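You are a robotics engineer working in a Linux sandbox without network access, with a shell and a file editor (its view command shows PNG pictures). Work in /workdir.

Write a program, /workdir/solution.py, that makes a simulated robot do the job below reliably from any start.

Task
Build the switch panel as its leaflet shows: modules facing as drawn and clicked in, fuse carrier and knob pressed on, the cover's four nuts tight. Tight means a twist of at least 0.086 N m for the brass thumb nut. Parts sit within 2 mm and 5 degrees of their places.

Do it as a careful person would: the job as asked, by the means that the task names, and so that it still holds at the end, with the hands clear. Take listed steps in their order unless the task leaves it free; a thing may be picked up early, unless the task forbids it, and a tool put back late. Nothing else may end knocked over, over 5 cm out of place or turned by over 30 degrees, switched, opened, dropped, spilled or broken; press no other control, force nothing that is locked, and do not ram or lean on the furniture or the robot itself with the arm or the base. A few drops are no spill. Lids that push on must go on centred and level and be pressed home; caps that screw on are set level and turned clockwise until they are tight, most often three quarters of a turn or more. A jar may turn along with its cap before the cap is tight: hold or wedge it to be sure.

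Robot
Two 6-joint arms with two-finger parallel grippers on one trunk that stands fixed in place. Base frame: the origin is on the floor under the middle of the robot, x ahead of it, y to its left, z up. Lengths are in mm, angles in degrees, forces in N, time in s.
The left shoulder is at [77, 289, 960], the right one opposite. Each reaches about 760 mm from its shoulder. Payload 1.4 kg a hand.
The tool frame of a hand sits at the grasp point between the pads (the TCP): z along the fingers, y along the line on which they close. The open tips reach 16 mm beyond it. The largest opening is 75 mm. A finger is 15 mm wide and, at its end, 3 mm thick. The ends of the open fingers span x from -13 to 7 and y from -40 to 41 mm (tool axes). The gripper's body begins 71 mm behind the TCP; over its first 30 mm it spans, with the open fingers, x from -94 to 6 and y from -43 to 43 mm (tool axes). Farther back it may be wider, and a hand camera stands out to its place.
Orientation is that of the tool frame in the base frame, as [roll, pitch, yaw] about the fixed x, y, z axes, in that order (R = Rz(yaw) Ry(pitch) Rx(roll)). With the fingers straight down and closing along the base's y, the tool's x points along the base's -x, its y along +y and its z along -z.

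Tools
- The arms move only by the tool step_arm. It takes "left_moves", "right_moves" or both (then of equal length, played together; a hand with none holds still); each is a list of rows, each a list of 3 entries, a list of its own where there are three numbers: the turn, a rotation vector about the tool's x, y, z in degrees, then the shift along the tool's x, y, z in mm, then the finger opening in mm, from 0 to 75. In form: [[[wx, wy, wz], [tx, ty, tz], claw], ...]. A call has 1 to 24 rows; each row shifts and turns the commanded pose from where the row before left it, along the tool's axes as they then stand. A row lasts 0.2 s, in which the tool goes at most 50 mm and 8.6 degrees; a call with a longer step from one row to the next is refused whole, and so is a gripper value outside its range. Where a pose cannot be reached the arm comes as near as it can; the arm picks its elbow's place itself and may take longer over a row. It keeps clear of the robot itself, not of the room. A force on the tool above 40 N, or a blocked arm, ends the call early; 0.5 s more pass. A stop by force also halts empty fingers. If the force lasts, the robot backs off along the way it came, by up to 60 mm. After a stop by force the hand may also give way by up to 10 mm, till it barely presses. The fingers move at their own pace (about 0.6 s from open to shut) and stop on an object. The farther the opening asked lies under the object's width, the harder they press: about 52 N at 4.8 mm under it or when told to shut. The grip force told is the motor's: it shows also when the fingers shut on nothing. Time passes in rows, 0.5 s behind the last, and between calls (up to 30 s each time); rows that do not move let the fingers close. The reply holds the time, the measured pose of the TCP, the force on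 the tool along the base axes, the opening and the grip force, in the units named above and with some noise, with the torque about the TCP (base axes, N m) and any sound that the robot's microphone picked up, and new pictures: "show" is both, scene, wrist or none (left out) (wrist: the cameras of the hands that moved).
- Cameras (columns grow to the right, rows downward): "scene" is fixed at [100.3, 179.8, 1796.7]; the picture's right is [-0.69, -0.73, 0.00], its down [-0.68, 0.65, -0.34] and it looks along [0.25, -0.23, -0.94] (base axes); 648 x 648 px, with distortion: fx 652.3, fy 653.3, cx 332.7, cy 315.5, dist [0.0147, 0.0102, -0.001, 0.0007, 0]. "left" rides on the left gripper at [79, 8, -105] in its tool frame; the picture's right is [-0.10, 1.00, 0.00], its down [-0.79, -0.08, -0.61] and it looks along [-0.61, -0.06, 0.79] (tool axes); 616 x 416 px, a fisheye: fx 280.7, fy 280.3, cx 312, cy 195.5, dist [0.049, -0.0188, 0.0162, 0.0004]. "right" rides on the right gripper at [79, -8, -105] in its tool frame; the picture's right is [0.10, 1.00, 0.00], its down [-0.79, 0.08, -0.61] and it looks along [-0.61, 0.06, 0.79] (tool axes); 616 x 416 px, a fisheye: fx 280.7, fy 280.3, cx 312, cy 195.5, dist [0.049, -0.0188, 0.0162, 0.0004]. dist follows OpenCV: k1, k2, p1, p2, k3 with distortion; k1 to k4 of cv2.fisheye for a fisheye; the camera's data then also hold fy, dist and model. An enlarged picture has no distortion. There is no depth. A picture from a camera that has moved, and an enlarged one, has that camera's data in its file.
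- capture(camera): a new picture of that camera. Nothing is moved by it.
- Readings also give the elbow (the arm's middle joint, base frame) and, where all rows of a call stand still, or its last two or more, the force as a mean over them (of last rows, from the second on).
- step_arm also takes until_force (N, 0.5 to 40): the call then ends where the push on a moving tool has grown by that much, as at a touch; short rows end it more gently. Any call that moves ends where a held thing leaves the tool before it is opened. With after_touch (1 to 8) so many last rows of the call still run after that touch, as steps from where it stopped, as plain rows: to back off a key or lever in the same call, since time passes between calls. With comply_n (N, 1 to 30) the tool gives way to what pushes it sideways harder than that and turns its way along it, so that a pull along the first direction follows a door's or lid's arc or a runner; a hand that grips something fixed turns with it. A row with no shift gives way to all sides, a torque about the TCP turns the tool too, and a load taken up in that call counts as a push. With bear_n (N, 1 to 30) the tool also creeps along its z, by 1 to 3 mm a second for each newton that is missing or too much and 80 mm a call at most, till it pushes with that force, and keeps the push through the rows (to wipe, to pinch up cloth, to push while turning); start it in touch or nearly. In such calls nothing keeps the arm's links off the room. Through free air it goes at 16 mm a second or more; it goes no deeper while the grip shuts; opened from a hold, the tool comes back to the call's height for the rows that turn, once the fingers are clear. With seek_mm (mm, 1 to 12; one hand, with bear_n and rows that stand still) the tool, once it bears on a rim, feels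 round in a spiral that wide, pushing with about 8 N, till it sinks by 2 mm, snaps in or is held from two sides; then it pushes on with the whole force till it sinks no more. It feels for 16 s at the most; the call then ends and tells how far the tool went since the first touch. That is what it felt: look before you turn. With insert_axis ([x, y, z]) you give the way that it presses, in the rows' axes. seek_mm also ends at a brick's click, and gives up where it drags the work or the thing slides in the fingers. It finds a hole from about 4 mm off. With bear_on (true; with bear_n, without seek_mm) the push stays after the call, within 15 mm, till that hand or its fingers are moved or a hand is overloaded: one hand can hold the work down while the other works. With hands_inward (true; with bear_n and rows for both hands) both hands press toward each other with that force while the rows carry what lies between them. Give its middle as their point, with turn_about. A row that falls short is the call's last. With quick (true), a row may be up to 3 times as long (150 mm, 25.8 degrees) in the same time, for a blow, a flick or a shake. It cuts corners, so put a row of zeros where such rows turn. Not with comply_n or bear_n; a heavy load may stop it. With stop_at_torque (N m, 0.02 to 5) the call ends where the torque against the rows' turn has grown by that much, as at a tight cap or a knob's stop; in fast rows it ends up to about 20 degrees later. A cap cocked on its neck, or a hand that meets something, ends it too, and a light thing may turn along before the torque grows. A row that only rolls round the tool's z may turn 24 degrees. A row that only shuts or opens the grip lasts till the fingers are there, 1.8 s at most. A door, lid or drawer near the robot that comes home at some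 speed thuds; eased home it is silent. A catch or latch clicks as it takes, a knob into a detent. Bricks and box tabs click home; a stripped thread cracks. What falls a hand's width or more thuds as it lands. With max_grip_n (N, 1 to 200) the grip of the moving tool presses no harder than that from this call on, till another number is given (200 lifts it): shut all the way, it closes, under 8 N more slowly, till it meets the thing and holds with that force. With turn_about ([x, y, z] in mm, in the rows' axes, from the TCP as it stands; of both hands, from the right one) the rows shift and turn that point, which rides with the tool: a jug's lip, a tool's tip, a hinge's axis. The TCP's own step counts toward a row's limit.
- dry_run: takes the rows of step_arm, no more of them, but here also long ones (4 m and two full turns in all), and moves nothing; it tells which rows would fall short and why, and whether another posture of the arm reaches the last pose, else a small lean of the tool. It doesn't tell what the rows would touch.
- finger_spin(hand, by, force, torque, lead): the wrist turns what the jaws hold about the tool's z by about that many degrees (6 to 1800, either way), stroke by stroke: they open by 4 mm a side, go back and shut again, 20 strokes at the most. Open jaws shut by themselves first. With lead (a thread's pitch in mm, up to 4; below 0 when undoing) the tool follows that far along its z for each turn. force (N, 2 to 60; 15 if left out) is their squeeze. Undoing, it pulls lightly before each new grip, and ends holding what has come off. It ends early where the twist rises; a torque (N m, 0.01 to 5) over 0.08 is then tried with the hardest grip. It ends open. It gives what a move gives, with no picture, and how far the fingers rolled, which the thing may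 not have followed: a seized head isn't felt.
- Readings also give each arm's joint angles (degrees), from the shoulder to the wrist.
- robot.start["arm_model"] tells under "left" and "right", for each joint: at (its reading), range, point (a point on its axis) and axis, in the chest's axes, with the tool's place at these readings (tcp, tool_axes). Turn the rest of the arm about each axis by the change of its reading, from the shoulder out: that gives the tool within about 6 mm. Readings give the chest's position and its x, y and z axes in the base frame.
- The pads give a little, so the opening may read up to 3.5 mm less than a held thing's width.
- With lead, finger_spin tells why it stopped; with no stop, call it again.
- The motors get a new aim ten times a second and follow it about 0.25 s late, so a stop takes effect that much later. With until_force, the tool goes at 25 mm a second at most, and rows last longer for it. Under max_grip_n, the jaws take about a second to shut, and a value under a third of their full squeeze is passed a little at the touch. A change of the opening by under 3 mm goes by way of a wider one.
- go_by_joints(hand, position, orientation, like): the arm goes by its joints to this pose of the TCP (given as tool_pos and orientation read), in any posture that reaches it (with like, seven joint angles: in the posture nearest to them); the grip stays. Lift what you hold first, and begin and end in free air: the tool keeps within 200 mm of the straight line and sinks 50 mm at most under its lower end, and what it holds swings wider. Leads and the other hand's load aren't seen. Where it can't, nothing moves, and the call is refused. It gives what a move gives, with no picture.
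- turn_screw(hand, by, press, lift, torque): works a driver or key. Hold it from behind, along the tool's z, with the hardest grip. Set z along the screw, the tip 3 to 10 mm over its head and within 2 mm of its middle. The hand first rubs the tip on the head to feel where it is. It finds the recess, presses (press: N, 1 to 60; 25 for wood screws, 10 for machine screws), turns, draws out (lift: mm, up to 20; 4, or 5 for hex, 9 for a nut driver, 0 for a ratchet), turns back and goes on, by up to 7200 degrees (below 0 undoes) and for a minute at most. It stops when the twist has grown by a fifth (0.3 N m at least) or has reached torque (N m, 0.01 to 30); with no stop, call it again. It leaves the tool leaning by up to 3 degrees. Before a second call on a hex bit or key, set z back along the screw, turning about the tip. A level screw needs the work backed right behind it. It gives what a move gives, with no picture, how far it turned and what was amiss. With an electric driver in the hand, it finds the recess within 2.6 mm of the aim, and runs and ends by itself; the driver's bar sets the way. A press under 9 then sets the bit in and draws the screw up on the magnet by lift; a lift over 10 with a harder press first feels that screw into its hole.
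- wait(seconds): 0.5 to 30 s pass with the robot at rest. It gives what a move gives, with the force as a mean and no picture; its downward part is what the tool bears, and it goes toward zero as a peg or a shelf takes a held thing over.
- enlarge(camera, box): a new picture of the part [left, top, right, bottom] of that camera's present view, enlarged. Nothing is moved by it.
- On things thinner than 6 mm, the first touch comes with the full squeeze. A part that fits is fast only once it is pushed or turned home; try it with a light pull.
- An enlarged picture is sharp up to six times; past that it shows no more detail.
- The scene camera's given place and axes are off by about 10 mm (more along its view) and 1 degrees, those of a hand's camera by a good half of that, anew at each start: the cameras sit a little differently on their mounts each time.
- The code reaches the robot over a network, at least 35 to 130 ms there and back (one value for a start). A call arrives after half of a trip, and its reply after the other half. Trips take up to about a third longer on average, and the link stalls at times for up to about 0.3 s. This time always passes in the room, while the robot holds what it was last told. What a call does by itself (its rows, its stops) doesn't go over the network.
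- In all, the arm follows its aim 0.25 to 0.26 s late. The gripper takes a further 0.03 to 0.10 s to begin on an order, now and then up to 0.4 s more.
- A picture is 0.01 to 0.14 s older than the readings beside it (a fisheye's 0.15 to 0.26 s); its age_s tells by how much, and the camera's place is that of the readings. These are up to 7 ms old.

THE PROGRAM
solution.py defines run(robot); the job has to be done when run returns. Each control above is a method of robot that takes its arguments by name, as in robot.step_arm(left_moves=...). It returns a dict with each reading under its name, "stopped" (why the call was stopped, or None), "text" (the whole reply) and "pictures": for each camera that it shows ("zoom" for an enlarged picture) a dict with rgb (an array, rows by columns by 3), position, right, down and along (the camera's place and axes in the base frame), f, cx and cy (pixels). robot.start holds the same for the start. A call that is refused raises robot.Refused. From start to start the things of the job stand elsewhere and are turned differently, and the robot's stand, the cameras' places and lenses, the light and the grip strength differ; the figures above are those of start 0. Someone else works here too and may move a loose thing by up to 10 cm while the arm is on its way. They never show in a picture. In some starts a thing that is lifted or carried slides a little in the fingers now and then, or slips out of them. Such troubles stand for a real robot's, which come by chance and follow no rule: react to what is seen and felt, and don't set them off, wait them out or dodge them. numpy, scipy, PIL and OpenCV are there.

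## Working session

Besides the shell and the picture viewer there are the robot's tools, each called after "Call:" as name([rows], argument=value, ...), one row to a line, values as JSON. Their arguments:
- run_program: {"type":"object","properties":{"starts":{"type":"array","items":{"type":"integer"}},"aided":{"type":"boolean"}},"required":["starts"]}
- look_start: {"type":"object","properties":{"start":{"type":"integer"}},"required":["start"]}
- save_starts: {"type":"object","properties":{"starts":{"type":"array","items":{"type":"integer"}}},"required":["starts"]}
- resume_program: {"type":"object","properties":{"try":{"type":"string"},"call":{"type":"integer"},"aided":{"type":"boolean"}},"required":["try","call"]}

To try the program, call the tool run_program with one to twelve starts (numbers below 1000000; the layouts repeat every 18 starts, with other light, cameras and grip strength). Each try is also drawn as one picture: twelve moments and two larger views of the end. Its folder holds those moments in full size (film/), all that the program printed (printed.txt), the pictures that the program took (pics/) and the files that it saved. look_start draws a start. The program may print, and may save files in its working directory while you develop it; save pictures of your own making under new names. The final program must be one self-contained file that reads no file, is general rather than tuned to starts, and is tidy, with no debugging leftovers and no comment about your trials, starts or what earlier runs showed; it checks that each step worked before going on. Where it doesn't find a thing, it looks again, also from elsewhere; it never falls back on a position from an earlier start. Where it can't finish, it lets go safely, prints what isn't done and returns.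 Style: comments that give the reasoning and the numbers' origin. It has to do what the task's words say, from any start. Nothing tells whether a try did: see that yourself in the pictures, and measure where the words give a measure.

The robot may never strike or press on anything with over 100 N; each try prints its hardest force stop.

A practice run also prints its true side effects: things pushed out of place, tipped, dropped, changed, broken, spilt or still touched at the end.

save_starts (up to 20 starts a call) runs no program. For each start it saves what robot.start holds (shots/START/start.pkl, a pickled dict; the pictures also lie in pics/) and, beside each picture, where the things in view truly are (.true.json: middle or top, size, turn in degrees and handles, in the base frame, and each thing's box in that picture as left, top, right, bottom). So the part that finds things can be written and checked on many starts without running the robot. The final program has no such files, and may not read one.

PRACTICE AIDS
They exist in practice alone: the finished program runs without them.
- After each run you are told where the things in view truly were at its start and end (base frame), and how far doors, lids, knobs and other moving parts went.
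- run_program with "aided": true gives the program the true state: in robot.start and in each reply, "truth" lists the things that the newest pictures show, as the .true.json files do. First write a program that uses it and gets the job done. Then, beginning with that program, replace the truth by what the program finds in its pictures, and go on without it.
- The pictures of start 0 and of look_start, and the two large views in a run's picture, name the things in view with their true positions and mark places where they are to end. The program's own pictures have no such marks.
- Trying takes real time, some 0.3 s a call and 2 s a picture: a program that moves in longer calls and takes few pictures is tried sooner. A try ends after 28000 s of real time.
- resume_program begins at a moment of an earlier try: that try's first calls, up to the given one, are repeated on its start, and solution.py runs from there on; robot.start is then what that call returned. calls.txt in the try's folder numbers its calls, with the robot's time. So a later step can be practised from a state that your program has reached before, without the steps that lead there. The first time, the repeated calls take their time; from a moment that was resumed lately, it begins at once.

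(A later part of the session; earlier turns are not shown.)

```bash
cd /workdir/dev; cat src/c_vision.py src/d_models.py
```

```text
# ----------------------------------------------------------------------------------------------
# Pictures, and fitting a model's edges to them
# ----------------------------------------------------------------------------------------------

class Picture:
    """A picture with its lens. Points are given in the camera's axes (right, down, along)."""

    def __init__(self, data):
        self.rgb = np.asarray(data["rgb"])[..., :3]
        self.f = np.array([data["f"], data.get("fy", data["f"])], float)
        self.c = np.array([data["cx"], data["cy"]], float)
        self.dist = data["dist"] if data.get("model") == "fisheye" else None
        self.told = pose(Rotation.from_matrix(np.array([data["right"], data["down"], data["along"]]).T).as_matrix(),
                         data["position"])
        self.smooth = cv2.GaussianBlur(self.rgb.astype(np.float32), (0, 0), 0.8)

    def project(self, X):
        X = np.asarray(X, float)
        if self.dist is None:
            return X[..., :2] / np.maximum(X[..., 2:], 1e-3) * self.f + self.c
        r = np.hypot(X[..., 0], X[..., 1])[..., None] + 1e-9
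        a = np.arctan2(r, X[..., 2:])
        k, a2 = self.dist, a * a
        return X[..., :2] / r * a * (1 + a2 * (k[0] + a2 * (k[1] + a2 * (k[2] + a2 * k[3])))) * self.f + self.c

    def inside(self, uv, margin=3):
        h, w = self.rgb.shape[:2]
        ok = (uv[..., 0] > margin) & (uv[..., 0] < w - 1 - margin) & (uv[..., 1] > margin) & (uv[..., 1] < h - 1 - margin)
        if self.dist is not None:  # the fisheye's corners are black
            ok &= np.linalg.norm(uv - self.c, axis=-1) < 1.08 * self.f[0]
        return ok

    def sample(self, uv):
        """Colours at a 2-D array of pixel positions."""
        uv = uv.astype(np.float32)
        return cv2.remap(self.smooth, uv[..., 0], uv[..., 1], cv2.INTER_LINEAR, borderMode=cv2.BORDER_REPLICATE)


def hidden(points, eye, planes, margin=0.0):
    """Which points lie behind a convex solid (rows n, d with n.x + d < 0 inside) seen from eye."""
    a = planes[:, :3] @ eye + planes[:, 3] - margin
    b = (points - eye) @ planes[:, :3].T
    t = -a / np.where(np.abs(b) < 1e-9, 1e-9, b)
    enter = np.where(b < 0, t, 0).max(axis=1)
    leave = np.where(b >= 0, t, 1).min(axis=1)
    return enter < np.minimum(leave, 1)


def moved_solid(T, planes, margin=0.0):
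    """A convex solid put at pose T and grown by a margin."""
    n = planes[:, :3] @ T[:3, :3].T
    return np.c_[n, planes[:, 3] - n @ T[:3, 3] - margin]


def thinned(items, most):
    return items[np.linspace(0, len(items) - 1, min(len(items), most)).astype(int)]


def visible_edges(model, T, picture, screens=(), most=450):
    """The model's edge samples in view at pose T (in the camera's axes).

    Gives points, tangents and outward directions in the model's axes, the colour step that is
    expected across each, and which are details. Screens are solids (camera's axes) in the way.
    """
    e = model.edges
    eye = inv(T)[:3, 3]
    view = unit(eye - e["point"])
    a, b = (e["n1"] * view).sum(1), (e["n2"] * view).sum(1)
    rim = (np.maximum(a, b) > 0.05) & (np.minimum(a, b) <= 0.0)
    crease = (np.minimum(a, b) > 0.12) & e["crease"]
    out = unit(np.cross(e["tangent"], view))
    out *= np.sign((out * e["out"]).sum(1))[:, None]
    # A rounded edge shows its outline one radius off the axis of the rounding.
    point = e["point"] + out * e["radius"][:, None]
    keep = np.flatnonzero(rim | crease)
    X = apply(T, point[keep])
    keep = thinned(keep[(X[:, 2] > 20) & picture.inside(picture.project(X))], 3 * most)
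    for k, planes in enumerate(model.solids):
        keep = keep[(e["solid"][keep] == k) | ~hidden(point[keep], eye, planes, -0.2)]
    for planes in screens:
        keep = keep[~hidden(apply(T, point[keep]), np.zeros(3), planes)]
    keep = thinned(keep, most)
    step = np.where(rim[:, None], e["rim_step"], e["crease_step"])
    return point[keep], e["tangent"][keep], out[keep], step[keep], e["detail"][keep]


def edge_normals(picture, T, point, tangent, out):
    """Pixel positions, outward unit normals in the picture, and pixels per mm."""
    X = apply(T, point)
    uv = picture.project(X)
    along = unit(picture.project(X + 0.1 * tangent @ T[:3, :3].T) - uv)
    normal = np.c_[-along[:, 1], along[:, 0]]
    across = ((picture.project(X + 0.1 * out @ T[:3, :3].T) - uv) * normal).sum(1) / 0.1
    return uv, normal * np.sign(across)[:, None], np.abs(across)


def edge_responses(picture, uv, normal, step, span):
    """How much the picture looks like the expected edge at each pixel offset along the normal."""
    offsets = np.arange(-span - 1, span + 2)
    along = np.c_[normal[:, 1], -normal[:, 0]]
    line = uv[:, None] + offsets[None, :, None] * normal[:, None]
    profile = sum(picture.sample(line + k * along[:, None]) for k in (-1.5, 0, 1.5)) / 3
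    # Relative to the local brightness, so that light and shade count alike.
    slope = (profile[:, :-2] - profile[:, 2:]) / (profile[:, 1:-1].mean(2, keepdims=True) + 25)
    signed = (slope * step[:, None]).sum(2)
    return np.where(step.any(1)[:, None], np.maximum(signed, 0), np.linalg.norm(slope, axis=2))


def edge_peaks(response, count=3, least=0.045):
    """Sub-pixel offsets and strengths of each row's strongest peaks."""
    a, b, c = response[:, :-2], response[:, 1:-1], response[:, 2:]
    height = np.where((b >= a) & (b > c) & (b > least), b, 0)
    best = np.argsort(-height, axis=1)[:, :count]
    a, b, c, height = (np.take_along_axis(m, best, 1) for m in (a, b, c, height))
    offset = best + 1 - response.shape[1] // 2 + np.clip(0.5 * (a - c) / np.minimum(a - 2 * b + c, -1e-6), -0.5, 0.5)
    return offset, np.where(height > 0.3 * height[:, :1], height, 0)


def pixel_jacobian(picture, T, point, normal):
    """Change of each point's offset along its normal with a twist of the model about its origin."""
    X = apply(T, point)
    uv = picture.project(X)
    g = np.stack([((picture.project(X + 0.05 * T[:3, k]) - uv) * normal).sum(1) / 0.05 for k in range(3)], 1)
    return np.c_[g, np.radians(np.cross(point, g))]


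class Fit:
    """A model's pose T in the camera's axes, with the share and number of edge samples found.

    details is the share found of the marks that tell kinds and turns apart. info and gradient are
    the normal equations that the picture alone gives at T.
    """

    def __init__(self, T, share=0.0, count=0, details=0.0, info=None, gradient=None):
        self.T, self.share, self.count, self.details, self.info, self.gradient = T, share, count, details, info, gradient


def fit_edges(model, T, picture, spread, screens=(), spans=(4.0, 2.0, 1.0, 0.6), prior=None):
    """Refine the pose T of a model by pulling its edges onto the picture's.

    spread: how far (6 numbers or a covariance, in the model's axes) it may lie from the prior pose.
    spans: how far (mm) to either side the edges are sought in each round.
    """
    spread = np.asarray(spread, float)
    pull = np.linalg.inv(spread) if spread.ndim == 2 else np.diag(spread ** -2.0)
    prior = T if prior is None else prior
    for span_mm in spans:
        point, tangent, out, step, detail = visible_edges(model, T, picture, screens)
        if len(point) < 12:
            return Fit(T)
        uv, normal, scale = edge_normals(picture, T, point, tangent, out)
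        span = int(max(3, span_mm * np.median(scale)))
        offset, strength = edge_peaks(edge_responses(picture, uv, normal, step, span + 1))
        J = pixel_jacobian(picture, T, point, normal)
        # Neighbouring samples share their errors, so the picture counts as 40 samples at the most.
        worth = min(1.0, 40.0 / len(point))
        for width in np.geomspace(max(span / 2, 1.0), max(span / 6, 0.6), 4):
            miss = offset - ((picture.project(apply(T, point)) - uv) * normal).sum(1)[:, None]
            liking = np.sqrt(np.minimum(strength, 0.5) / 0.5) / (1 + (miss / width) ** 2) ** 2
            pick = liking.argmax(1)[:, None]
            miss, weight = np.take_along_axis(miss, pick, 1)[:, 0], np.take_along_axis(liking, pick, 1)[:, 0]
            w = weight * worth / max(0.5, width / 2) ** 2
            info, gradient = J.T @ (J * w[:, None]), J.T @ (w * miss)
            change = np.linalg.solve(info + pull, gradient + pull @ twist(inv(T) @ prior))
            T = T @ untwist(change)
    found = (weight > 0) & (np.abs(miss) < np.maximum(1.3, 0.3 * scale))
    return Fit(T, found.mean(), found.sum(), found[detail].sum() / (detail.sum() + 1), info, gradient - info @ change)


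def scan(model, poses, picture, axes, reach, screens=(), keep=2):
    """Slide each of the poses along two axes (camera's axes) by up to reach; the best few places."""
    grid = np.stack(np.meshgrid(*[np.linspace(-reach, reach, 21)] * 2), -1).reshape(-1, 2)
    found, slopes = [], None
    for T in poses:
        point, tangent, out, step, _ = visible_edges(model, T, picture, screens, 120)
        if len(point) < 12:
            continue
        uv, normal, scale = edge_normals(picture, T, point, tangent, out)
        if slopes is None:  # blurred so that no edge falls between the grid's places
            blur = max(0.8, 0.06 * reach * np.median(scale))
            smooth = cv2.GaussianBlur(picture.rgb.astype(np.float32), (0, 0), blur)
            level = (smooth.mean(2, keepdims=True) + 25) * 8 / (2.5 * blur)
            slopes = [cv2.Sobel(smooth, -1, *order) / level for order in ((1, 0), (0, 1))]
        moves = np.array([picture.project(apply(T, point) + axis) - uv for axis in axes])
        where = (uv + np.einsum("ga,apc->gpc", grid, moves)).astype(np.float32)
        dx, dy = (cv2.remap(slope, where, None, cv2.INTER_LINEAR) for slope in slopes)
        nx, ny = normal.T[:, :, None].astype(np.float32)
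        across, along = dx * nx + dy * ny, np.linalg.norm(dx * ny - dy * nx, axis=2)
        strength = np.where(step.any(1), -(across * step).sum(2), np.linalg.norm(across, axis=2))
        score = (np.maximum(strength - along, 0) / (np.abs(strength) + 0.15)).sum(1) / (len(point) + 10)
        for _ in range(keep):
            best = score.argmax()
            found.append((score[best], shift(*grid[best] @ axes) @ T))
            score[np.linalg.norm(grid - grid[best], axis=1) < reach / 3] = -1
    return sorted(found, key=lambda entry: -entry[0])[:keep]
# ----------------------------------------------------------------------------------------------
# Shapes of the things (measured in enlarged pictures). A thing's origin is the middle of its
# underside; x runs to the right and y upward in the leaflet's drawing.
# ----------------------------------------------------------------------------------------------

# How the colour (red, green, blue) inside an edge differs from that outside.
BRIGHT, ANY = unit(np.ones(3)), np.zeros(3)
DARK = -BRIGHT
RED, WARM, BLUER = unit(np.array([[0.0, -1, -1], [1, 0, -1], [-0.4, 0, 1]]))
UP = np.array([0.0, 0, 1])


def rectangle(width, length, x=0.0, y=0.0):
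    return np.array([[-width, -length], [width, -length], [width, length], [-width, length]]) / 2 + [x, y]


def circle(diameter, x=0.0, y=0.0, corners=24):
    a = np.arange(corners) * 2 * np.pi / corners
    return np.c_[np.cos(a), np.sin(a)] * diameter / 2 + [x, y]


def at(outline, z):
    return np.c_[outline, np.zeros(len(outline)) + z]


def hull(points):
    return np.unique(ConvexHull(points).equations.round(6), axis=0)


class Model:
    """Edge samples for fitting, and the convex solids that hide what lies behind them."""

    VECTORS = ("tangent", "n1", "n2", "out")

    def __init__(self, spacing=1.5):
        self.spacing, self.edges, self.solids, self.corners, self.detail = spacing, {}, [], [], False

    @property
    def radius(self):
        return np.linalg.norm(self.edges["point"], axis=1).max()

    @property
    def height(self):
        return max(corners[:, 2].max() for corners in self.corners)

    def extend(self, edges):
        self.edges = {name: np.concatenate([self.edges[name], column]) if self.edges else column
                      for name, column in edges.items()}

    def line(self, a, b, n1, n2, out, rim_step, crease_step=None, radius=0.0, solid=-1):
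        """An edge between faces with the normals n1 and n2. It shows as a rim where only one of
        them is in view, and (given a crease_step) as a crease where both are."""
        count = max(1, round(np.linalg.norm(b - a) / self.spacing))
        edge = dict(tangent=unit(b - a), n1=n1, n2=n2, out=out, rim_step=rim_step, crease=crease_step is not None,
                    crease_step=ANY if crease_step is None else crease_step, radius=radius, solid=solid, detail=self.detail)
        self.extend({"point": a + np.outer((np.arange(count) + 0.5) / count, b - a),
                     **{name: np.array([value] * count) for name, value in edge.items()}})

    def mark(self, ring, step):
        """A patch of another colour on a face."""
        n = unit(np.cross(ring[1] - ring[0], ring[2] - ring[1]))
        for a, b in zip(ring, np.roll(ring, -1, 0)):
            self.line(a, b, n, n, np.cross(b - a, n), step, step)

    def solid(self, corners):
        self.solids.append(hull(corners))
        self.corners.append(corners)
        return len(self.solids) - 1

    def block(self, outline, low, high, step, radius=0.0, bottom=True, sides=True, foot=None):
        """An upright prism whose edges are rounded by radius (the lower ones by foot, if given)."""
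        lo, hi, foot = at(outline, low), at(outline, high), radius if foot is None else foot
        solid = self.solid(np.r_[lo, hi])
        up = unit(np.cross(hi[1] - hi[0], hi[2] - hi[1]))
        side = unit(np.cross(np.roll(lo, -1, 0) - lo, UP))
        before = np.roll(side, 1, 0)
        inward = -(side + before) / (1 + (side * before).sum(1))[:, None]
        sole, lo, hi = lo + (inward + UP) * foot, lo + (inward + UP) * radius, hi + (inward - UP) * radius
        for i, j in zip(range(len(lo)), np.roll(range(len(lo)), -1)):
            self.line(hi[i], hi[j], up, side[i], up + side[i], step, None, radius, solid)
            if bottom:
                self.line(sole[i], sole[j], -UP, side[i], side[i] - UP, step, None, foot, solid)
            if sides:
                self.line(lo[i], hi[i], side[i], before[i], side[i] + before[i], step, None, radius, solid)

    def hole(self, outline, low, high, step, low_step=None, solid=0):
        """An opening through a solid; its lower rim counts only with a low_step."""
        hi = at(outline, high)
        for a, b in zip(hi, np.roll(hi, -1, 0)):
            wall = unit(np.cross(UP, b - a))
            self.line(a, b, UP, wall, UP + wall, step, solid=solid)
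            if low_step is not None:
                drop = UP * (high - low)
                self.line(a - drop, b - drop, -UP, wall, wall - UP, low_step, solid=solid)

    def add(self, other, T):
        """Make another model, put at pose T, a part of this one."""
        edges = {name: column @ T[:3, :3].T if name in self.VECTORS else column for name, column in other.edges.items()}
        edges["point"] = apply(T, edges["point"])
        edges["solid"] = np.where(edges["solid"] < 0, -1, edges["solid"] + len(self.solids))
        self.extend(edges)
        self.solids += [moved_solid(T, planes) for planes in other.solids]
        self.corners += [apply(T, corners) for corners in other.corners]


TABLE = 740.0  # height of the table's top
DECK = 49.0  # height of the base's deck
ROW, PITCH = 37.0, 22.5  # the two rows of slots lie this far off the middle; width of one place
STUDS = [(119.0 * a, 66.0 * b) for a, b in ((-1, -1), (1, 1), (1, -1), (-1, 1))]  # crosswise
STUD_HEIGHT, COVER_THICKNESS, COVER_REST, COVER_BAR = 12.0, 4.0, 12.0, 26.8
BODY, FLANGE = 20.0, 30.0  # a module's body ends, and its flange on top of it, at these heights
NARROW, WIDE, LENGTH = 21.7, 44.2, 45.0  # a flange's size

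# The leaflet's steps 2 to 6: which module goes where on the deck.
LEAFLET = ([(kind, (place - 3.5) * PITCH, ROW) for place, kind in enumerate(["fuse base", "lamp"] + ["rocker"] * 4)]
           + [("dimmer", 3 * PITCH, ROW)]
           + [(kind, (2 * place - 3) * PITCH, -ROW) for place, kind in enumerate(["usb"] + ["socket"] * 3)])
WIDTH = {"fuse base": NARROW, "lamp": NARROW, "rocker": NARROW, "dimmer": WIDE, "usb": WIDE, "socket": WIDE}

GREY = ("usb", "fuse base")  # the other modules are white
# The turn after which a thing is the same again; 0 for the round ones.
SYMMETRY = {"rocker": 360, "dimmer": 360, "usb": 360, "socket": 360, "base": 360, "knob": 0, "nut": 0,
            "fuse base": 180, "lamp": 180, "carrier": 180, "cover": 180}


def base_model():
    model = Model(4.0)
    model.block(rectangle(270, 165), DECK - 4, DECK, ANY, bottom=False, sides=False)
    for kind, x, y in LEAFLET:
        model.hole(rectangle(WIDTH[kind] - 2.4, 38.8, x, y), DECK - 4, DECK, BLUER, -WARM)
    model.solid(np.r_[at(rectangle(268, 163), 0), at(rectangle(268, 163), DECK - 4.5)])
    model.spacing = 0.8
    for x, y in STUDS:
        model.block(circle(5, x, y, 12), DECK, DECK + STUD_HEIGHT, BRIGHT, bottom=False)
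    return model


def cover_model():
    model = Model(2.5)
    model.block(rectangle(277.5, 173), 0, COVER_THICKNESS, WARM, sides=False)
    for y in (-ROW, ROW):
        model.hole(rectangle(181.5, 2 * ROW - COVER_BAR, 0, y), 0, COVER_THICKNESS, WARM, WARM)
    # The windows leave five bars to hide things; the plate as a whole does not.
    model.solids, model.corners = [], []
    model.edges["solid"][:] = -1
    for bar in [rectangle(48, 173, x, 0) for x in (-114.7, 114.7)] + [rectangle(182, 25.8, 0, y) for y in (-73.6, 0, 73.6)]:
        model.solid(np.r_[at(bar, 0.5), at(bar, COVER_THICKNESS - 0.5)])
    return model


@functools.cache
def part_model(kind):
    model = Model()
    if kind == "carrier":
        model.block(rectangle(9.2, 22.4), 1.8, 10, ANY)  # the plug, above its chamfer
    elif kind == "knob":
        model.block(circle(24.1), 0, 15.2, DARK, 2.4, foot=0.5)
    elif kind == "nut":
        model.block(circle(12), 0, 4, WARM)
    else:
        model.block(rectangle(WIDTH[kind], LENGTH), BODY, FLANGE, ANY if kind in GREY else BRIGHT, 0.2 if kind == "fuse base" else 1.1)
        model.block(rectangle(WIDTH[kind] - 3.2, 38), 1.5, BODY, DARK, bottom=False)
    model.detail = True
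    if kind == "carrier":
        model.block(rectangle(16, 32), 9.5, 22, -WARM, 1.1)
    elif kind == "knob":
        model.mark(at(circle(16.1), 15.3), BRIGHT)
    elif kind == "nut":
        model.block(circle(19), 4, 14, WARM, 0.5)
        model.hole(circle(5.5, corners=12), 0, 14, ANY, solid=1)
    elif kind == "fuse base":
        model.mark(at(rectangle(9.8, 22.2), FLANGE), DARK)
    elif kind == "lamp":
        model.block(rectangle(14.5, 27.1), FLANGE - 2, FLANGE + 3, RED, 0.8, bottom=False, sides=False)
    elif kind == "rocker":
        key, mark = rectangle(17, 36), rectangle(12, 5, 0, -13)
        model.solid(np.r_[at(key, FLANGE), at(key, 33.2 - key[:, 1] / 9.5)])
        model.mark(at(mark, 33.5 - mark[:, 1] / 9.5), RED)
    elif kind == "dimmer":
        model.solid(np.r_[at(circle(6, corners=8), FLANGE), at(circle(6, corners=8), FLANGE + 10)])
        for angle in np.radians([-120, -72, -24, 24, 72, 120]):
            model.mark(at(circle(2.1, 17.5 * np.sin(angle), 17.5 * np.cos(angle), 8), FLANGE), DARK)
    elif kind == "usb":
        model.mark(at(circle(3.4, 15.1, 16.2, 12), FLANGE), BRIGHT)
        for y in (4.2, -10.9):
            model.mark(at(rectangle(16.3, 8.3, 0, y), FLANGE), BRIGHT)
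    elif kind == "socket":
        for diameter, x, y in ((8.2, 0, 10.5), (6, -9.5, -9.5), (6, 9.5, -9.5)):
            model.mark(at(circle(diameter, x, y, 14), FLANGE), DARK)
    return model


# The outline of one finger as its camera sees it (tool axes; y from the pad outward): up the
# slanting back edge, round the tip, and down the outside of the straight front.
FINGER_OUTLINE = np.array([[-43.3, 1.55, -26.8], [-8.1, -0.3, 13.85], [3.9, 0.15, 17.0], [5.45, 2.0, 16.2],
                           [5.15, 3.1, 15.0], [5.4, 7.6, -11.1], [5.7, 17.15, -34.6]])
# A finger's body in slices along the tool's z: (z, x of its back edge, thickness).
FINGER_SLICES = ((16.3, -5.0, 3.0), (-11.0, -33.0, 7.7), (-35.0, -58.0, 17.3), (-58.0, -75.0, 25.0))
FINGER_FRONT, FINGER_TIP = 5.7, 16.3


def hand_models(opening):
    """The fingers' outline, and the solids of the fingers and the gripper's body."""
    outline, body = Model(), Model()
    front = np.array([1.0, 0, 0])
    for side in (-1, 1):
        mirror, apart = np.array([1, side, 1]), np.array([0, opening / 2, 0])
        points = (FINGER_OUTLINE + apart) * mirror
            outline.line(a, b, front, front, np.cross(b - a, [0.6, 0, -0.8]), ANY, ANY)
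        slices = [(np.array([[x, y, z] for x in (back, FINGER_FRONT) for y in (-0.3, thickness)]) + apart) * mirror
                  for z, back, thickness in FINGER_SLICES]
        for a, b in zip(slices, slices[1:]):
            body.solid(np.r_[a, b])
    body.solid(np.r_[at(rectangle(108, 170, -42), -101), at(rectangle(108, 170, -42), -55)])
    return outline, body
```

```bash
cd /workdir/dev; cat show.py; ./lg 33_36 | awk '$1>=116 && $1<=150' | head -60
```

```text
# python3 show.py RUN[_START] p1 p2 ... [raw] [cols=N] [size=N]
from core import *
a=sys.argv[1:];d=rundir(*a[0].split('_'));o=dict(x.split('=') for x in a if '=' in x)
vs=[get_view(d,p) for p in a[1:] if p.isdigit()]
sheet([(255*(v.picture.rgb/255.)**.7).astype(np.uint8) if 'raw' in a else overlay(v) for v in vs],int(o.get('cols',3)),int(o.get('size',420)))
116 align [2.21 0.45 4.26] [0.3 -0.42 -0.09] short [1.21 1.04 2.75]
117 align [-0.36 0.06 0.21] [-0.1 -0.05 -0.09] short [-0.27 0.12 0.2 ]
118 offset [0.04 0.75 0.74 0.57 -0.16 -0.51] short [-1.5 0.17 -5.75] [0.7 -0.7 -3. ] T [-0.9 0.3] yaw 0 tilt 0 foot 28.0
118 STEP rocker True 698
118 PLAN rocker right 0.1 lean 10 odd [0. 0. 0. 0. 0. 0.] [550.93 -286.46] [350. -5.]
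120 align [-0.93 -0.81 -0.2 ] [-0.12 0.19 -0.02] short [-0.93 -0.44 -0.78]
120 shut 43.8 52.5 [1.64 0.17 1.22]
121 held [0.37 -0.02 -1.47 0.13 0.1 -0.02]
121 STOPPED step_arm stopped in row 9 (right hand): the held thing left the tool; the commanded pose is now the measured one
121 TROUBLE the right arm was stopped: stopped in row 9 (right hand): the held thing left the tool; the commanded pose is now the measured one ['fit', 'fetch', 'set_down'
123 ident [558. -274.] [('rocker', 0.07), ('rocker', 0.0)] [0.32 0.13 0.6 1. 0.29]
128 ident [558. -274.] [('rocker', 0.02), ('rocker', 0.02)] [0.14 0.09 0.54 1. 0.23]
130 ident [406. -496.] [('rocker', 0.0), ('rocker', 0.0)] [0.26 0.39 1. 0. 0. ]
135 ident [564. -278.] [('rocker', 0.07), ('rocker', 0.07)] [0.31 0.13 0.62 1. 0.36]
141 ident [608. -490.] [('rocker', 0.0), ('rocker', 0.0)] [0.34 0.35 1. 0.42 0. ]
143 ident [396. -488.] [('rocker', 0.0), ('rocker', 0.0)] [0.35 0. 0.98 0.86 0. ]
145 ident [608. -490.] [('rocker', 0.0), ('rocker', 0.0)] [0.29 0.35 0.96 0.85 0. ]
147 ident [560. -276.] [('rocker', 0.13), ('rocker', 0.07)] [0.4 0.17 0.8 1. 0.2 ]
```

```bash
cd /workdir/dev; python3 show.py 33_36 121 122 123 128 135 147 raw && echo ok
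```

```text
ok
```

View /workdir/dev/v/a.png

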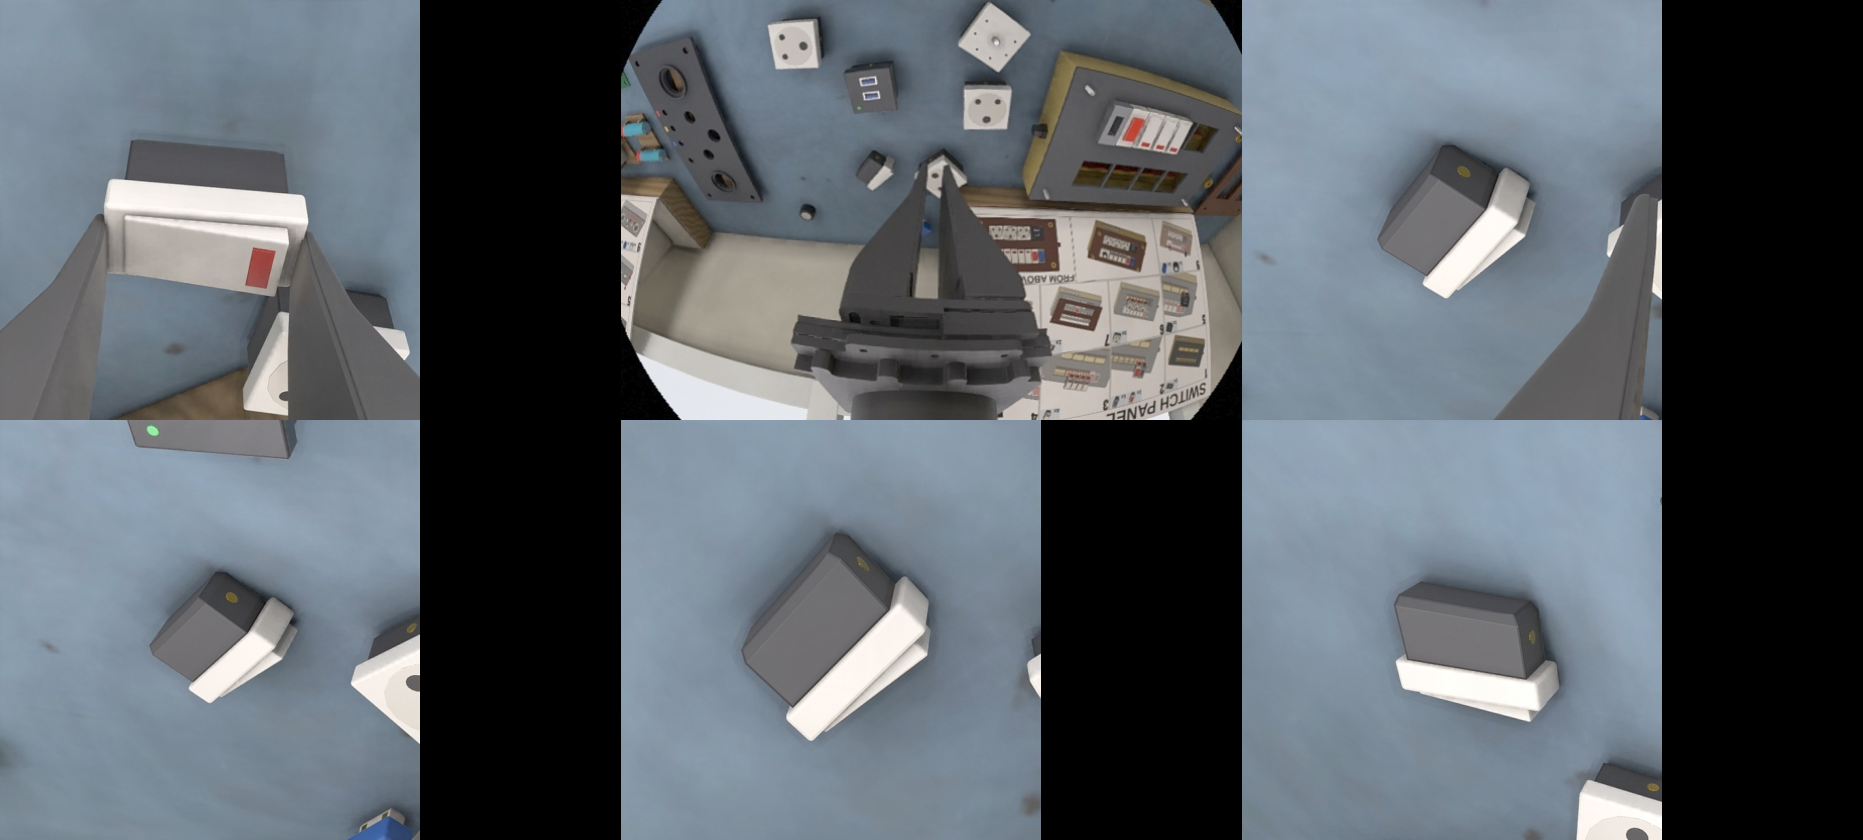

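```bash
cd /workdir/dev; echo 37; ./lg 33_37 | awk '$1>=160 && $1<=204' | cut -c1-150; echo 41;  ./lg 33_41 "twist" | awk '$1>=299 && $1<=308'| cut -c1-150; sed -n '465,470p' ../runs/033_start36/calls.txt | cut -c1-200
```

```text
37
160 align [1.27 0.79 -0.02] [-0.02 0.39 -0.2 ] short [-0.65 0.45 0.27]
160 shut 42.8 59.4 [0.48 0.22 -0.18]
161 held [-0.02 -1.7 0.5 0.25 -0.33 -0.05]
163 align [1.98 -1.03 2.37] [0.13 -0.11 -0.7 ] short [-0.08 0.95 2.22]
164 align [-0.22 0.27 1. ] [0.28 0.11 -0.2 ] short [-0.41 0.71 0.85]
165 offset [-0.24 0.65 10.59 -0.05 0.78 -0.26] short [-0.04 0.55 2.34] [-0.6 -1.1 1.1] T [0.1 -0.1] yaw 0 tilt 1 foot 39.0
166 TROUBLE the usb is not where it should be ['fit', 'press', 'offset', 'sight']
169 offset [1.26 -0.22 0.08 0.78 -0.44 0.68] short [-0.73 -0.87 -2.41] [-2.1 3. 0.9] T [0.1 -0.1] yaw 0 tilt 0 foot 29.0
170 align [2.17 -0.78 0.75] [-0.17 -0.3 -0. ] short [1.14 -0.77 0.56]
171 offset [0.17 0.15 0.07 0.99 0.36 0.06] short [-2.07 -0.54 -2.13] [-0.4 0.9 -2.1] T [-0.9 0.9] yaw 0 tilt 0 foot 28.0
171 STEP usb True 1040
171 PLAN socket right 0.9 lean 20 odd [0. 0. 0. 0. 0. 0.] [515.25 -213.67] 
173 align [-1.04 -1. 0.43] [0.1 0.28 -0.3 ] short [-1.57 -0.75 -0.05]
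173 shut 43.8 59.0 [0.12 0.76 -0.14]
174 held [-0.05 -0.26 -0.2 -0.37 0.24 0.28]
176 align [1.31 -1.52 -1.5 ] [-0.98 -0.28 -0.53] short [-0.74 -0. -1.71]
177 align [0.39 -0.38 0.35] [-0.01 -0.04 -0.05] short [0.14 -0.39 0.16]
178 offset [-0.24 -0.2 9.42 0.11 -0.27 -0.24] short [-0.32 -0.04 1.58] [0.3 0.4 1.1] T [-0.9 0.7] yaw -1 tilt 0 foot 37.0
179 offset [0.25 -0.1 2.09 -0.23 -0.02 -0.07] short [-1.51 -1.27 -6.76] [0.5 -0.9 -1.1] T [-0.9 0.7] yaw 0 tilt 0 foot 29.0
180 align [-0.81 -0.86 1.26] [-0.03 0.15 -0.08] short [-1.45 -0.98 -0.23]
181 offset [0.46 0.11 0.9 -0.27 -0.05 0. ] short [-2.28 -2.34 -7.45] [0.6 -0.9 -2. ] T [-0.9 0.7] yaw 0 tilt 0 foot 28.0
181 STEP socket True 1104
181 PLAN socket right 0.6 lean 15 odd [0. 0. 0. 0. 0. 0.] [410.2 -216.54] 
183 align [1.92 0.61 -0.18] [0.18 -0.05 0.21] short [1.85 0.13 -0.7 ]
183 shut 42.7 58.5 [-0.05 0.12 0.52]
184 held [-0.09 -0.05 -0.75 0.05 0.06 -0.11]
186 align [2.06 -1.68 1.25] [-0.24 0.31 -0.68] short [0. 0.2 0.52]
187 align [0.1 0.1 -0.25] [0.16 -0.01 0.23] short [-0.19 0.15 -0.28]
188 offset [0.29 -0.68 9.11 -0.33 0.21 0.14] short [-0.49 -0.09 0.86] [-0.3 -0.2 0.4] T [0.2 -0.5] yaw 0 tilt 1 foot 37.0
189 offset [0.38 -0.86 1.97 -0.27 -0.05 0.39] short [-1.95 -1.75 -6.16] [1.2 -0.2 -2.1] T [0.1 0.5] yaw 0 tilt 0 foot 29.0
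190 align [0.52 -0.48 1.76] [-0.07 -0.41 0.15] short [-0.23 -0.6 0.48]
191 offset [0.19 -0.12 0.39 -0.06 -0.2 0.2 ] short [-1.41 -1.16 -4.08] [1.9 1. -1.6] T [-0.9 0.5] yaw 0 tilt 0 foot 28.0
191 STEP socket True 1161
191 PLAN socket right 2.0 lean 5 odd [-0. -0. 0. -1. 0. -15.] [314.14 -252.56] 
193 align [0.98 0.86 -1.15] [0.09 0.7 0.1 ] short [0.35 -0.38 -1.5 ]
193 STOPPED step_arm stopped in row 1 (right hand): the force on the tool passed its limit at 40 N (the readings are from after the stop); the command
193 TROUBLE the right arm was stopped: stopped in row 1 (right hand): the force on the tool passed its limit at 40 N (the readings are from after the 
196 ident [318. -256.] [('socket', 0.97), ('socket', 0.2)] [0.99 0.98 0.99 1. 0.83]
196 PLAN socket right 2.4 lean 15 odd [-0. -1. 0. -4. 0. -14.] [314.6 -255.72] 
198 align [0.62 0.39 -0.14] [0.11 0.28 0.08] short [0.31 -0.18 -0.41]
198 shut 44.4 58.5 [-0.72 0.07 -0.65]
199 held [-2.27 -0.58 0.78 -1.34 -0.01 -4.05]
199 STOPPED step_arm stopped in row 15 (right hand): the held thing left the tool; the commanded pose is now the measured one
199 TROUBLE the right arm was stopped: stopped in row 15 (right hand): the held thing left the tool; the commanded pose is now the measured one ['fit'
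201 ident [326. -188.] [('socket', 0.98), ('socket', 0.28)] [1. 0.98 0.99 1. 0.9 ]
201 PLAN socket right 0.3 lean 10 odd [0. 0. 0. 0. 0. 0.] [323.12 -188.13] 
203 align [-2.03 0.02 -1.41] [0.02 0.62 -0.14] short [-2.34 -0.53 -1.84]
203 shut 44.1 58.8 [-1.18 -0.7 -1.49]
204 held [-0.95 -0.34 1.46 -0.6 0.13 0.17]
41
299 stroke 2230 149 m [-0.03 -0.05 0.11] h [0.09 0.23 0.49] miss [1.66 3.52 3.36] T [-238.6 0.1] yaw 9 tilt 0 foot 52.0
299 STEP nut True 2490
299 PLAN nut left 5.7 lean 25 odd [0. 0. 0. 0. 0. 0.] [456.36 175.09] 
301 align [-0.35 0.31 0.52] [-0.42 -0.05 -0.69] short [0.02 -0.08 0.21]
301 shut 17.3 51.3 [-0.56 -0.49 -0.83]
302 held [0.86 -0.16 0.59 0.38 0.84 -0.43]
302 STOPPED step_arm stopped in row 11 (left hand): the held thing left the tool; the commanded pose is now the measured one
302 TROUBLE the left arm was stopped: stopped in row 11 (left hand): the held thing left the tool; the commanded pose is now the measured one ['fit', 
304 ident [352. 258.] [('knob', 0.04), ('nut', 0.04)] [0.13 0.24 0.6 1. 0. ]
305 ident [412. 230.] [('nut', 0.89), ('knob', 0.16)] [0.93 0.92 1. 1. 0.47]
305 PLAN nut left 5.7 lean 25 odd [0. 0. 0. 0. 0. 0.] [414.53 229.24] 
307 align [-1.46 -0.03 -0.86] [0.11 -0.19 -0.97] short [-1.4 0.24 -0.61]
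307 shut 16.7 51.1 [-1.15 0.07 -1.16]
308 held [0.72 -0.32 1.13 -0.59 0.64 -0.35]
465 715.5 s step_arm
466 717.9 s step_arm
467 719.0 s wait
468 719.2 s enlarge
469 721.8 s step_arm
470 722.6 s go_by_joints
```

```bash
cd /workdir/dev; ./lg 33_40 | awk '$1<=175' | cut -c1-150 | grep -E "ident|gone|SURVEY|TROUBLE" | awk '{print}' | head -90
```

```text
11 ident [538. 242.] [('nut', 0.87), ('knob', 0.25)] [0.91 0.9 1. 1. 0.63]
12 ident [514. 192.] [('carrier', 0.08), ('fuse base', 0.03)] [0.22 0.27 0.75 0.9 0. ]
13 ident [732. 346.] [('fuse base', 0.01), ('nut', 0.01)] [0.11 0.33 0.54 0.24 0.08]
15 ident [520. 182.] [('usb', 0.04), ('fuse base', 0.04)] [0.19 0.32 0.47 0.75 0. ]
16 ident [482. 186.] [('usb', 0.03), ('usb', 0.03)] [0.12 0.17 0.51 1. 0. ]
17 ident [426. 54.] [('carrier', 0.06), ('usb', 0.03)] [0.43 0.48 0.97 0.22 0. ]
19 ident [416. 54.] [('carrier', 0.06), ('fuse base', 0.02)] [0.28 0.27 0.87 0.49 0. ]
21 ident [532. -162.] [('lamp', 0.96), ('rocker', 0.38)] [0.99 0.96 0.98 1. 0.47]
22 ident [498. -268.] [('dimmer', 0.96), ('fuse base', 0.15)] [0.98 0.98 0.99 1. 0.75]
24 ident [544. -372.] [('carrier', 0.95), ('knob', 0.1)] [1. 0.99 0.96 1. 0. ]
25 ident [494. -434.] [('rocker', 0.87), ('rocker', 0.25)] [0.91 0.96 0.97 1. 0.58]
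26 ident [444. -490.] [('nut', 0.02), ('knob', 0.0)] [0.15 0.15 0.99 0.28 0. ]
27 ident [624. -354.] [('rocker', 0.95), ('knob', 0.16)] [0.98 0.96 0.99 1. 0.67]
29 ident [652. -232.] [('usb', 0.87), ('usb', 0.4)] [0.9 0.99 0.98 1. 0.02]
30 ident [686. -208.] [('rocker', 0.0), ('fuse base', 0.0)] [0.23 0.39 0.12 0.21 0.05]
33 ident [728. 374.] [('socket', 0.01), ('socket', 0.01)] [0.26 0.14 0.37 0.2 0.96]
34 ident [736. 344.] [('knob', 0.01), ('fuse base', 0.01)] [0.09 0.12 0.49 0.41 0. ]
37 ident [476. 236.] [('nut', 0.87), ('knob', 0.21)] [0.91 0.9 1. 1. 0.66]
38 ident [484. 184.] [('fuse base', 0.02), ('rocker', 0.0)] [0.23 0.33 0.54 0.3 0. ]
39 ident [508. 184.] [('fuse base', 0.01), ('rocker', 0.0)] [0.26 0.43 0.4 0.1 0. ]
40 ident [418. 102.] [('knob', 0.0), ('fuse base', 0.0)] [0.07 0.04 0.9 0.32 0. ]
41 ident [422. 62.] [('knob', 0.0), ('fuse base', 0.0)] [0.04 0.04 0.85 0.2 0. ]
43 ident [742. 334.] [('fuse base', 0.0), ('rocker', 0.0)] [0.2 0. 0.37 0.65 0. ]
44 ident [726. 382.] [('knob', 0.01), ('nut', 0.0)] [0.06 0.16 0.7 0.36 0.6 ]
45 ident [746. 406.] [('fuse base', 0.01), ('knob', 0.01)] [0.11 0.33 0.48 0.5 0.08]
46 ident [720. 442.] [('knob', 0.03), ('nut', 0.03)] [0.28 0.26 0.43 0.53 0. ]
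48 ident [414. 116.] [('knob', 0.0), ('fuse base', 0.0)] [0.09 0.08 0.9 0.05 0. ]
49 ident [416. 82.] [('knob', 0.0), ('fuse base', 0.0)] [0.09 0.04 0.84 0.29 0. ]
50 ident [436. 218.] [('nut', 0.96), ('knob', 0.26)] [0.98 0.96 1. 1. 0.14]
52 ident [732. 364.] [('knob', 0.01), ('nut', 0.01)] [0.1 0.12 0.44 0.42 0. ]
53 ident [734. 342.] [('knob', 0.01), ('fuse base', 0.0)] [0.09 0.08 0.48 0.4 0. ]
54 ident [718. 452.] [('nut', 0.0), ('knob', 0.0)] [0.05 0.05 0.47 0.79 0. ]
56 ident [596. -180.] [('knob', 0.83), ('nut', 0.07)] [0.86 0.96 0.98 1. 0.24]
59 ident [406. -204.] [('socket', 0.97), ('socket', 0.36)] [0.99 0.98 0.99 1. 0.77]
60 ident [414. -272.] [('rocker', 0.94), ('socket', 0.08)] [0.98 0.96 0.98 1. 0.56]
66 ident [388. -398.] [('socket', 0.97), ('socket', 0.25)] [0.99 0.98 0.98 1. 0.85]
70 ident [650. -480.] [('fuse base', 0.09), ('nut', 0.03)] [0.37 0.09 0.99 0.8 0. ]
72 ident [486. 182.] [('fuse base', 0.02), ('rocker', 0.0)] [0.28 0.33 0.51 0.19 0. ]
73 ident [416. 146.] [('nut', 0.15), ('fuse base', 0.0)] [0.37 0.36 0.97 0.7 0.52]
74 ident [416. 116.] [('fuse base', 0.0), ('rocker', 0.0)] [0.16 0.36 0.55 0. 0. ]
75 ident [594. 180.] [('fuse base', 0.01), ('nut', 0.0)] [0.18 0.11 0.86 0.13 0. ]
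76 ident [420. 46.] [('fuse base', 0.02), ('rocker', 0.0)] [0.16 0.36 0.58 0.29 0. ]
78 ident [438. -480.] [('nut', 0.05), ('fuse base', 0.0)] [0.16 0.15 0.91 0.83 0. ]
82 ident [588. 180.] [('fuse base', 0.04), ('nut', 0.0)] [0.24 0.31 0.63 0.51 0. ]
83 ident [562. 180.] [('fuse base', 0.03), ('rocker', 0.0)] [0.3 0.54 0.47 0.31 0. ]
85 ident [420. 36.] [('fuse base', 0.01), ('rocker', 0.0)] [0.14 0.33 0.49 0.28 0. ]
87 ident [736. 342.] [('socket', 0.0), ('fuse base', 0.0)] [0.13 0.12 0.43 0.41 0.09]
89 ident [416. 150.] [('nut', 0.43), ('fuse base', 0.0)] [0.57 0.56 1. 1. 0.01]
90 ident [414. 112.] [('fuse base', 0.0), ('rocker', 0.0)] [0.11 0.2 0.67 0. 0. ]
94 ident [418. 52.] [('fuse base', 0.02), ('rocker', 0.0)] [0.23 0.27 0.53 0.37 0. ]
95 ident [414. 100.] [('fuse base', 0.0), ('rocker', 0.0)] [0.21 0.36 0.56 0. 0. ]
96 ident [416. 126.] [('fuse base', 0.01), ('rocker', 0.0)] [0.3 0.36 0.57 0.13 0. ]
97 ident [398. 154.] [('nut', 0.63), ('fuse base', 0.01)] [0.74 0.73 1. 1. 0.01]
103 ident [734. 372.] [('fuse base', 0.01), ('rocker', 0.0)] [0.1 0.33 0.49 0.28 0.07]
104 ident [734. 332.] [('fuse base', 0.02), ('rocker', 0.0)] [0.15 0.33 0.53 0.37 0.08]
106 ident [732. 396.] [('fuse base', 0.0), ('rocker', 0.0)] [0.22 0. 0.42 0.4 0. ]
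107 ident [748. 368.] [('fuse base', 0.01), ('rocker', 0.0)] [0.2 0.09 0.46 0.38 0. ]
108 ident [736. 342.] [('rocker', 0.0), ('fuse base', 0.0)] [0.17 0.39 0.52 0.41 0.06]
109 ident [750. 422.] [('rocker', 0.0), ('fuse base', 0.0)] [0.07 0.35 0.51 0.45 0.05]
111 ident [414. 100.] [('fuse base', 0.0), ('rocker', 0.0)] [0.12 0.2 0.55 0. 0. ]
112 ident [414. 72.] [('fuse base', 0.0), ('rocker', 0.0)] [0.13 0.36 0.54 0. 0. ]
113 ident [416. 132.] [('fuse base', 0.0), ('rocker', 0.0)] [0.17 0.22 0.57 0.02 0. ]
117 ident [650. -480.] [('fuse base', 0.04), ('rocker', 0.0)] [0.28 0.07 0.99 0.57 0. ]
118 SURVEY True 552 missing ['fuse base', 'rocker', 'socket'] [345. 500.]
120 ident [730. 368.] [('fuse base', 0.0), ('socket', 0.0)] [0.1 0.33 0.53 0.16 0.18]
121 ident [728. 342.] [('fuse base', 0.01), ('rocker', 0.0)] [0.1 0.33 0.53 0.17 0.09]
122 ident [594. 188.] [('fuse base', 0.01), ('rocker', 0.0)] [0.26 0.36 0.65 0.14 0. ]
124 ident [510. 182.] [('fuse base', 0.01), ('rocker', 0.0)] [0.22 0.47 0.5 0.16 0. ]
125 ident [476. 184.] [('fuse base', 0.0), ('rocker', 0.0)] [0.19 0.36 0.5 0. 0. ]
126 ident [424. 66.] [('fuse base', 0.02), ('rocker', 0.0)] [0.17 0.33 0.76 0.26 0. ]
130 ident [448. -490.] [('fuse base', 0.0), ('rocker', 0.0)] [0.32 0.22 0.99 0. 0. ]
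134 ident [726. 330.] [('fuse base', 0.01), ('rocker', 0.0)] [0.13 0.33 0.48 0.36 0.08]
136 ident [728. 368.] [('rocker', 0.02), ('fuse base', 0.01)] [0.19 0.35 0.53 0.33 0.9 ]
137 ident [726. 346.] [('fuse base', 0.0), ('rocker', 0.0)] [0.25 0. 0.53 0.43 0. ]
138 ident [726. 320.] [('fuse base', 0.0), ('rocker', 0.0)] [0.24 0. 0.42 0.9 0. ]
139 ident [722. 430.] [('fuse base', 0.0), ('rocker', 0.0)] [0.2 0. 0.48 0.52 0. ]
141 ident [590. 180.] [('fuse base', 0.03), ('rocker', 0.0)] [0.25 0.33 0.64 0.36 0. ]
143 ident [728. 410.] [('fuse base', 0.0), ('rocker', 0.0)] [0.19 0. 0.41 0.51 0. ]
144 ident [734. 382.] [('fuse base', 0.01), ('rocker', 0.0)] [0.27 0.11 0.43 0.34 0. ]
145 ident [734. 340.] [('fuse base', 0.02), ('rocker', 0.0)] [0.13 0.36 0.47 0.53 0.08]
147 ident [484. 182.] [('fuse base', 0.07), ('rocker', 0.0)] [0.24 0.36 0.69 0.75 0. ]
148 ident [512. 180.] [('fuse base', 0.07), ('rocker', 0.0)] [0.24 0.36 0.7 0.66 0. ]
149 ident [420. 116.] [('fuse base', 0.0), ('rocker', 0.0)] [0.18 0.53 0.49 0. 0. ]
150 ident [424. 58.] [('fuse base', 0.0), ('rocker', 0.0)] [0.2 0.57 0.5 0. 0. ]
151 ident [426. 36.] [('fuse base', 0.0), ('rocker', 0.0)] [0.26 0.58 0.51 0. 0. ]
153 ident [414. 112.] [('fuse base', 0.0), ('rocker', 0.0)] [0.17 0.02 0.61 0. 0. ]
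155 ident [650. -480.] [('fuse base', 0.06), ('rocker', 0.0)] [0.34 0.04 0.99 0.81 0. ]
157 ident [438. -482.] [('fuse base', 0.0), ('rocker', 0.0)] [0.2 0.38 0.98 0. 0. ]
161 ident [746. -328.] [('socket', 0.95), ('socket', 0.23)] [0.97 0.98 0.99 1. 0.67]
163 ident [736. 334.] [('fuse base', 0.0), ('rocker', 0.0)] [0.05 0.09 0.45 0.58 0.06]
```

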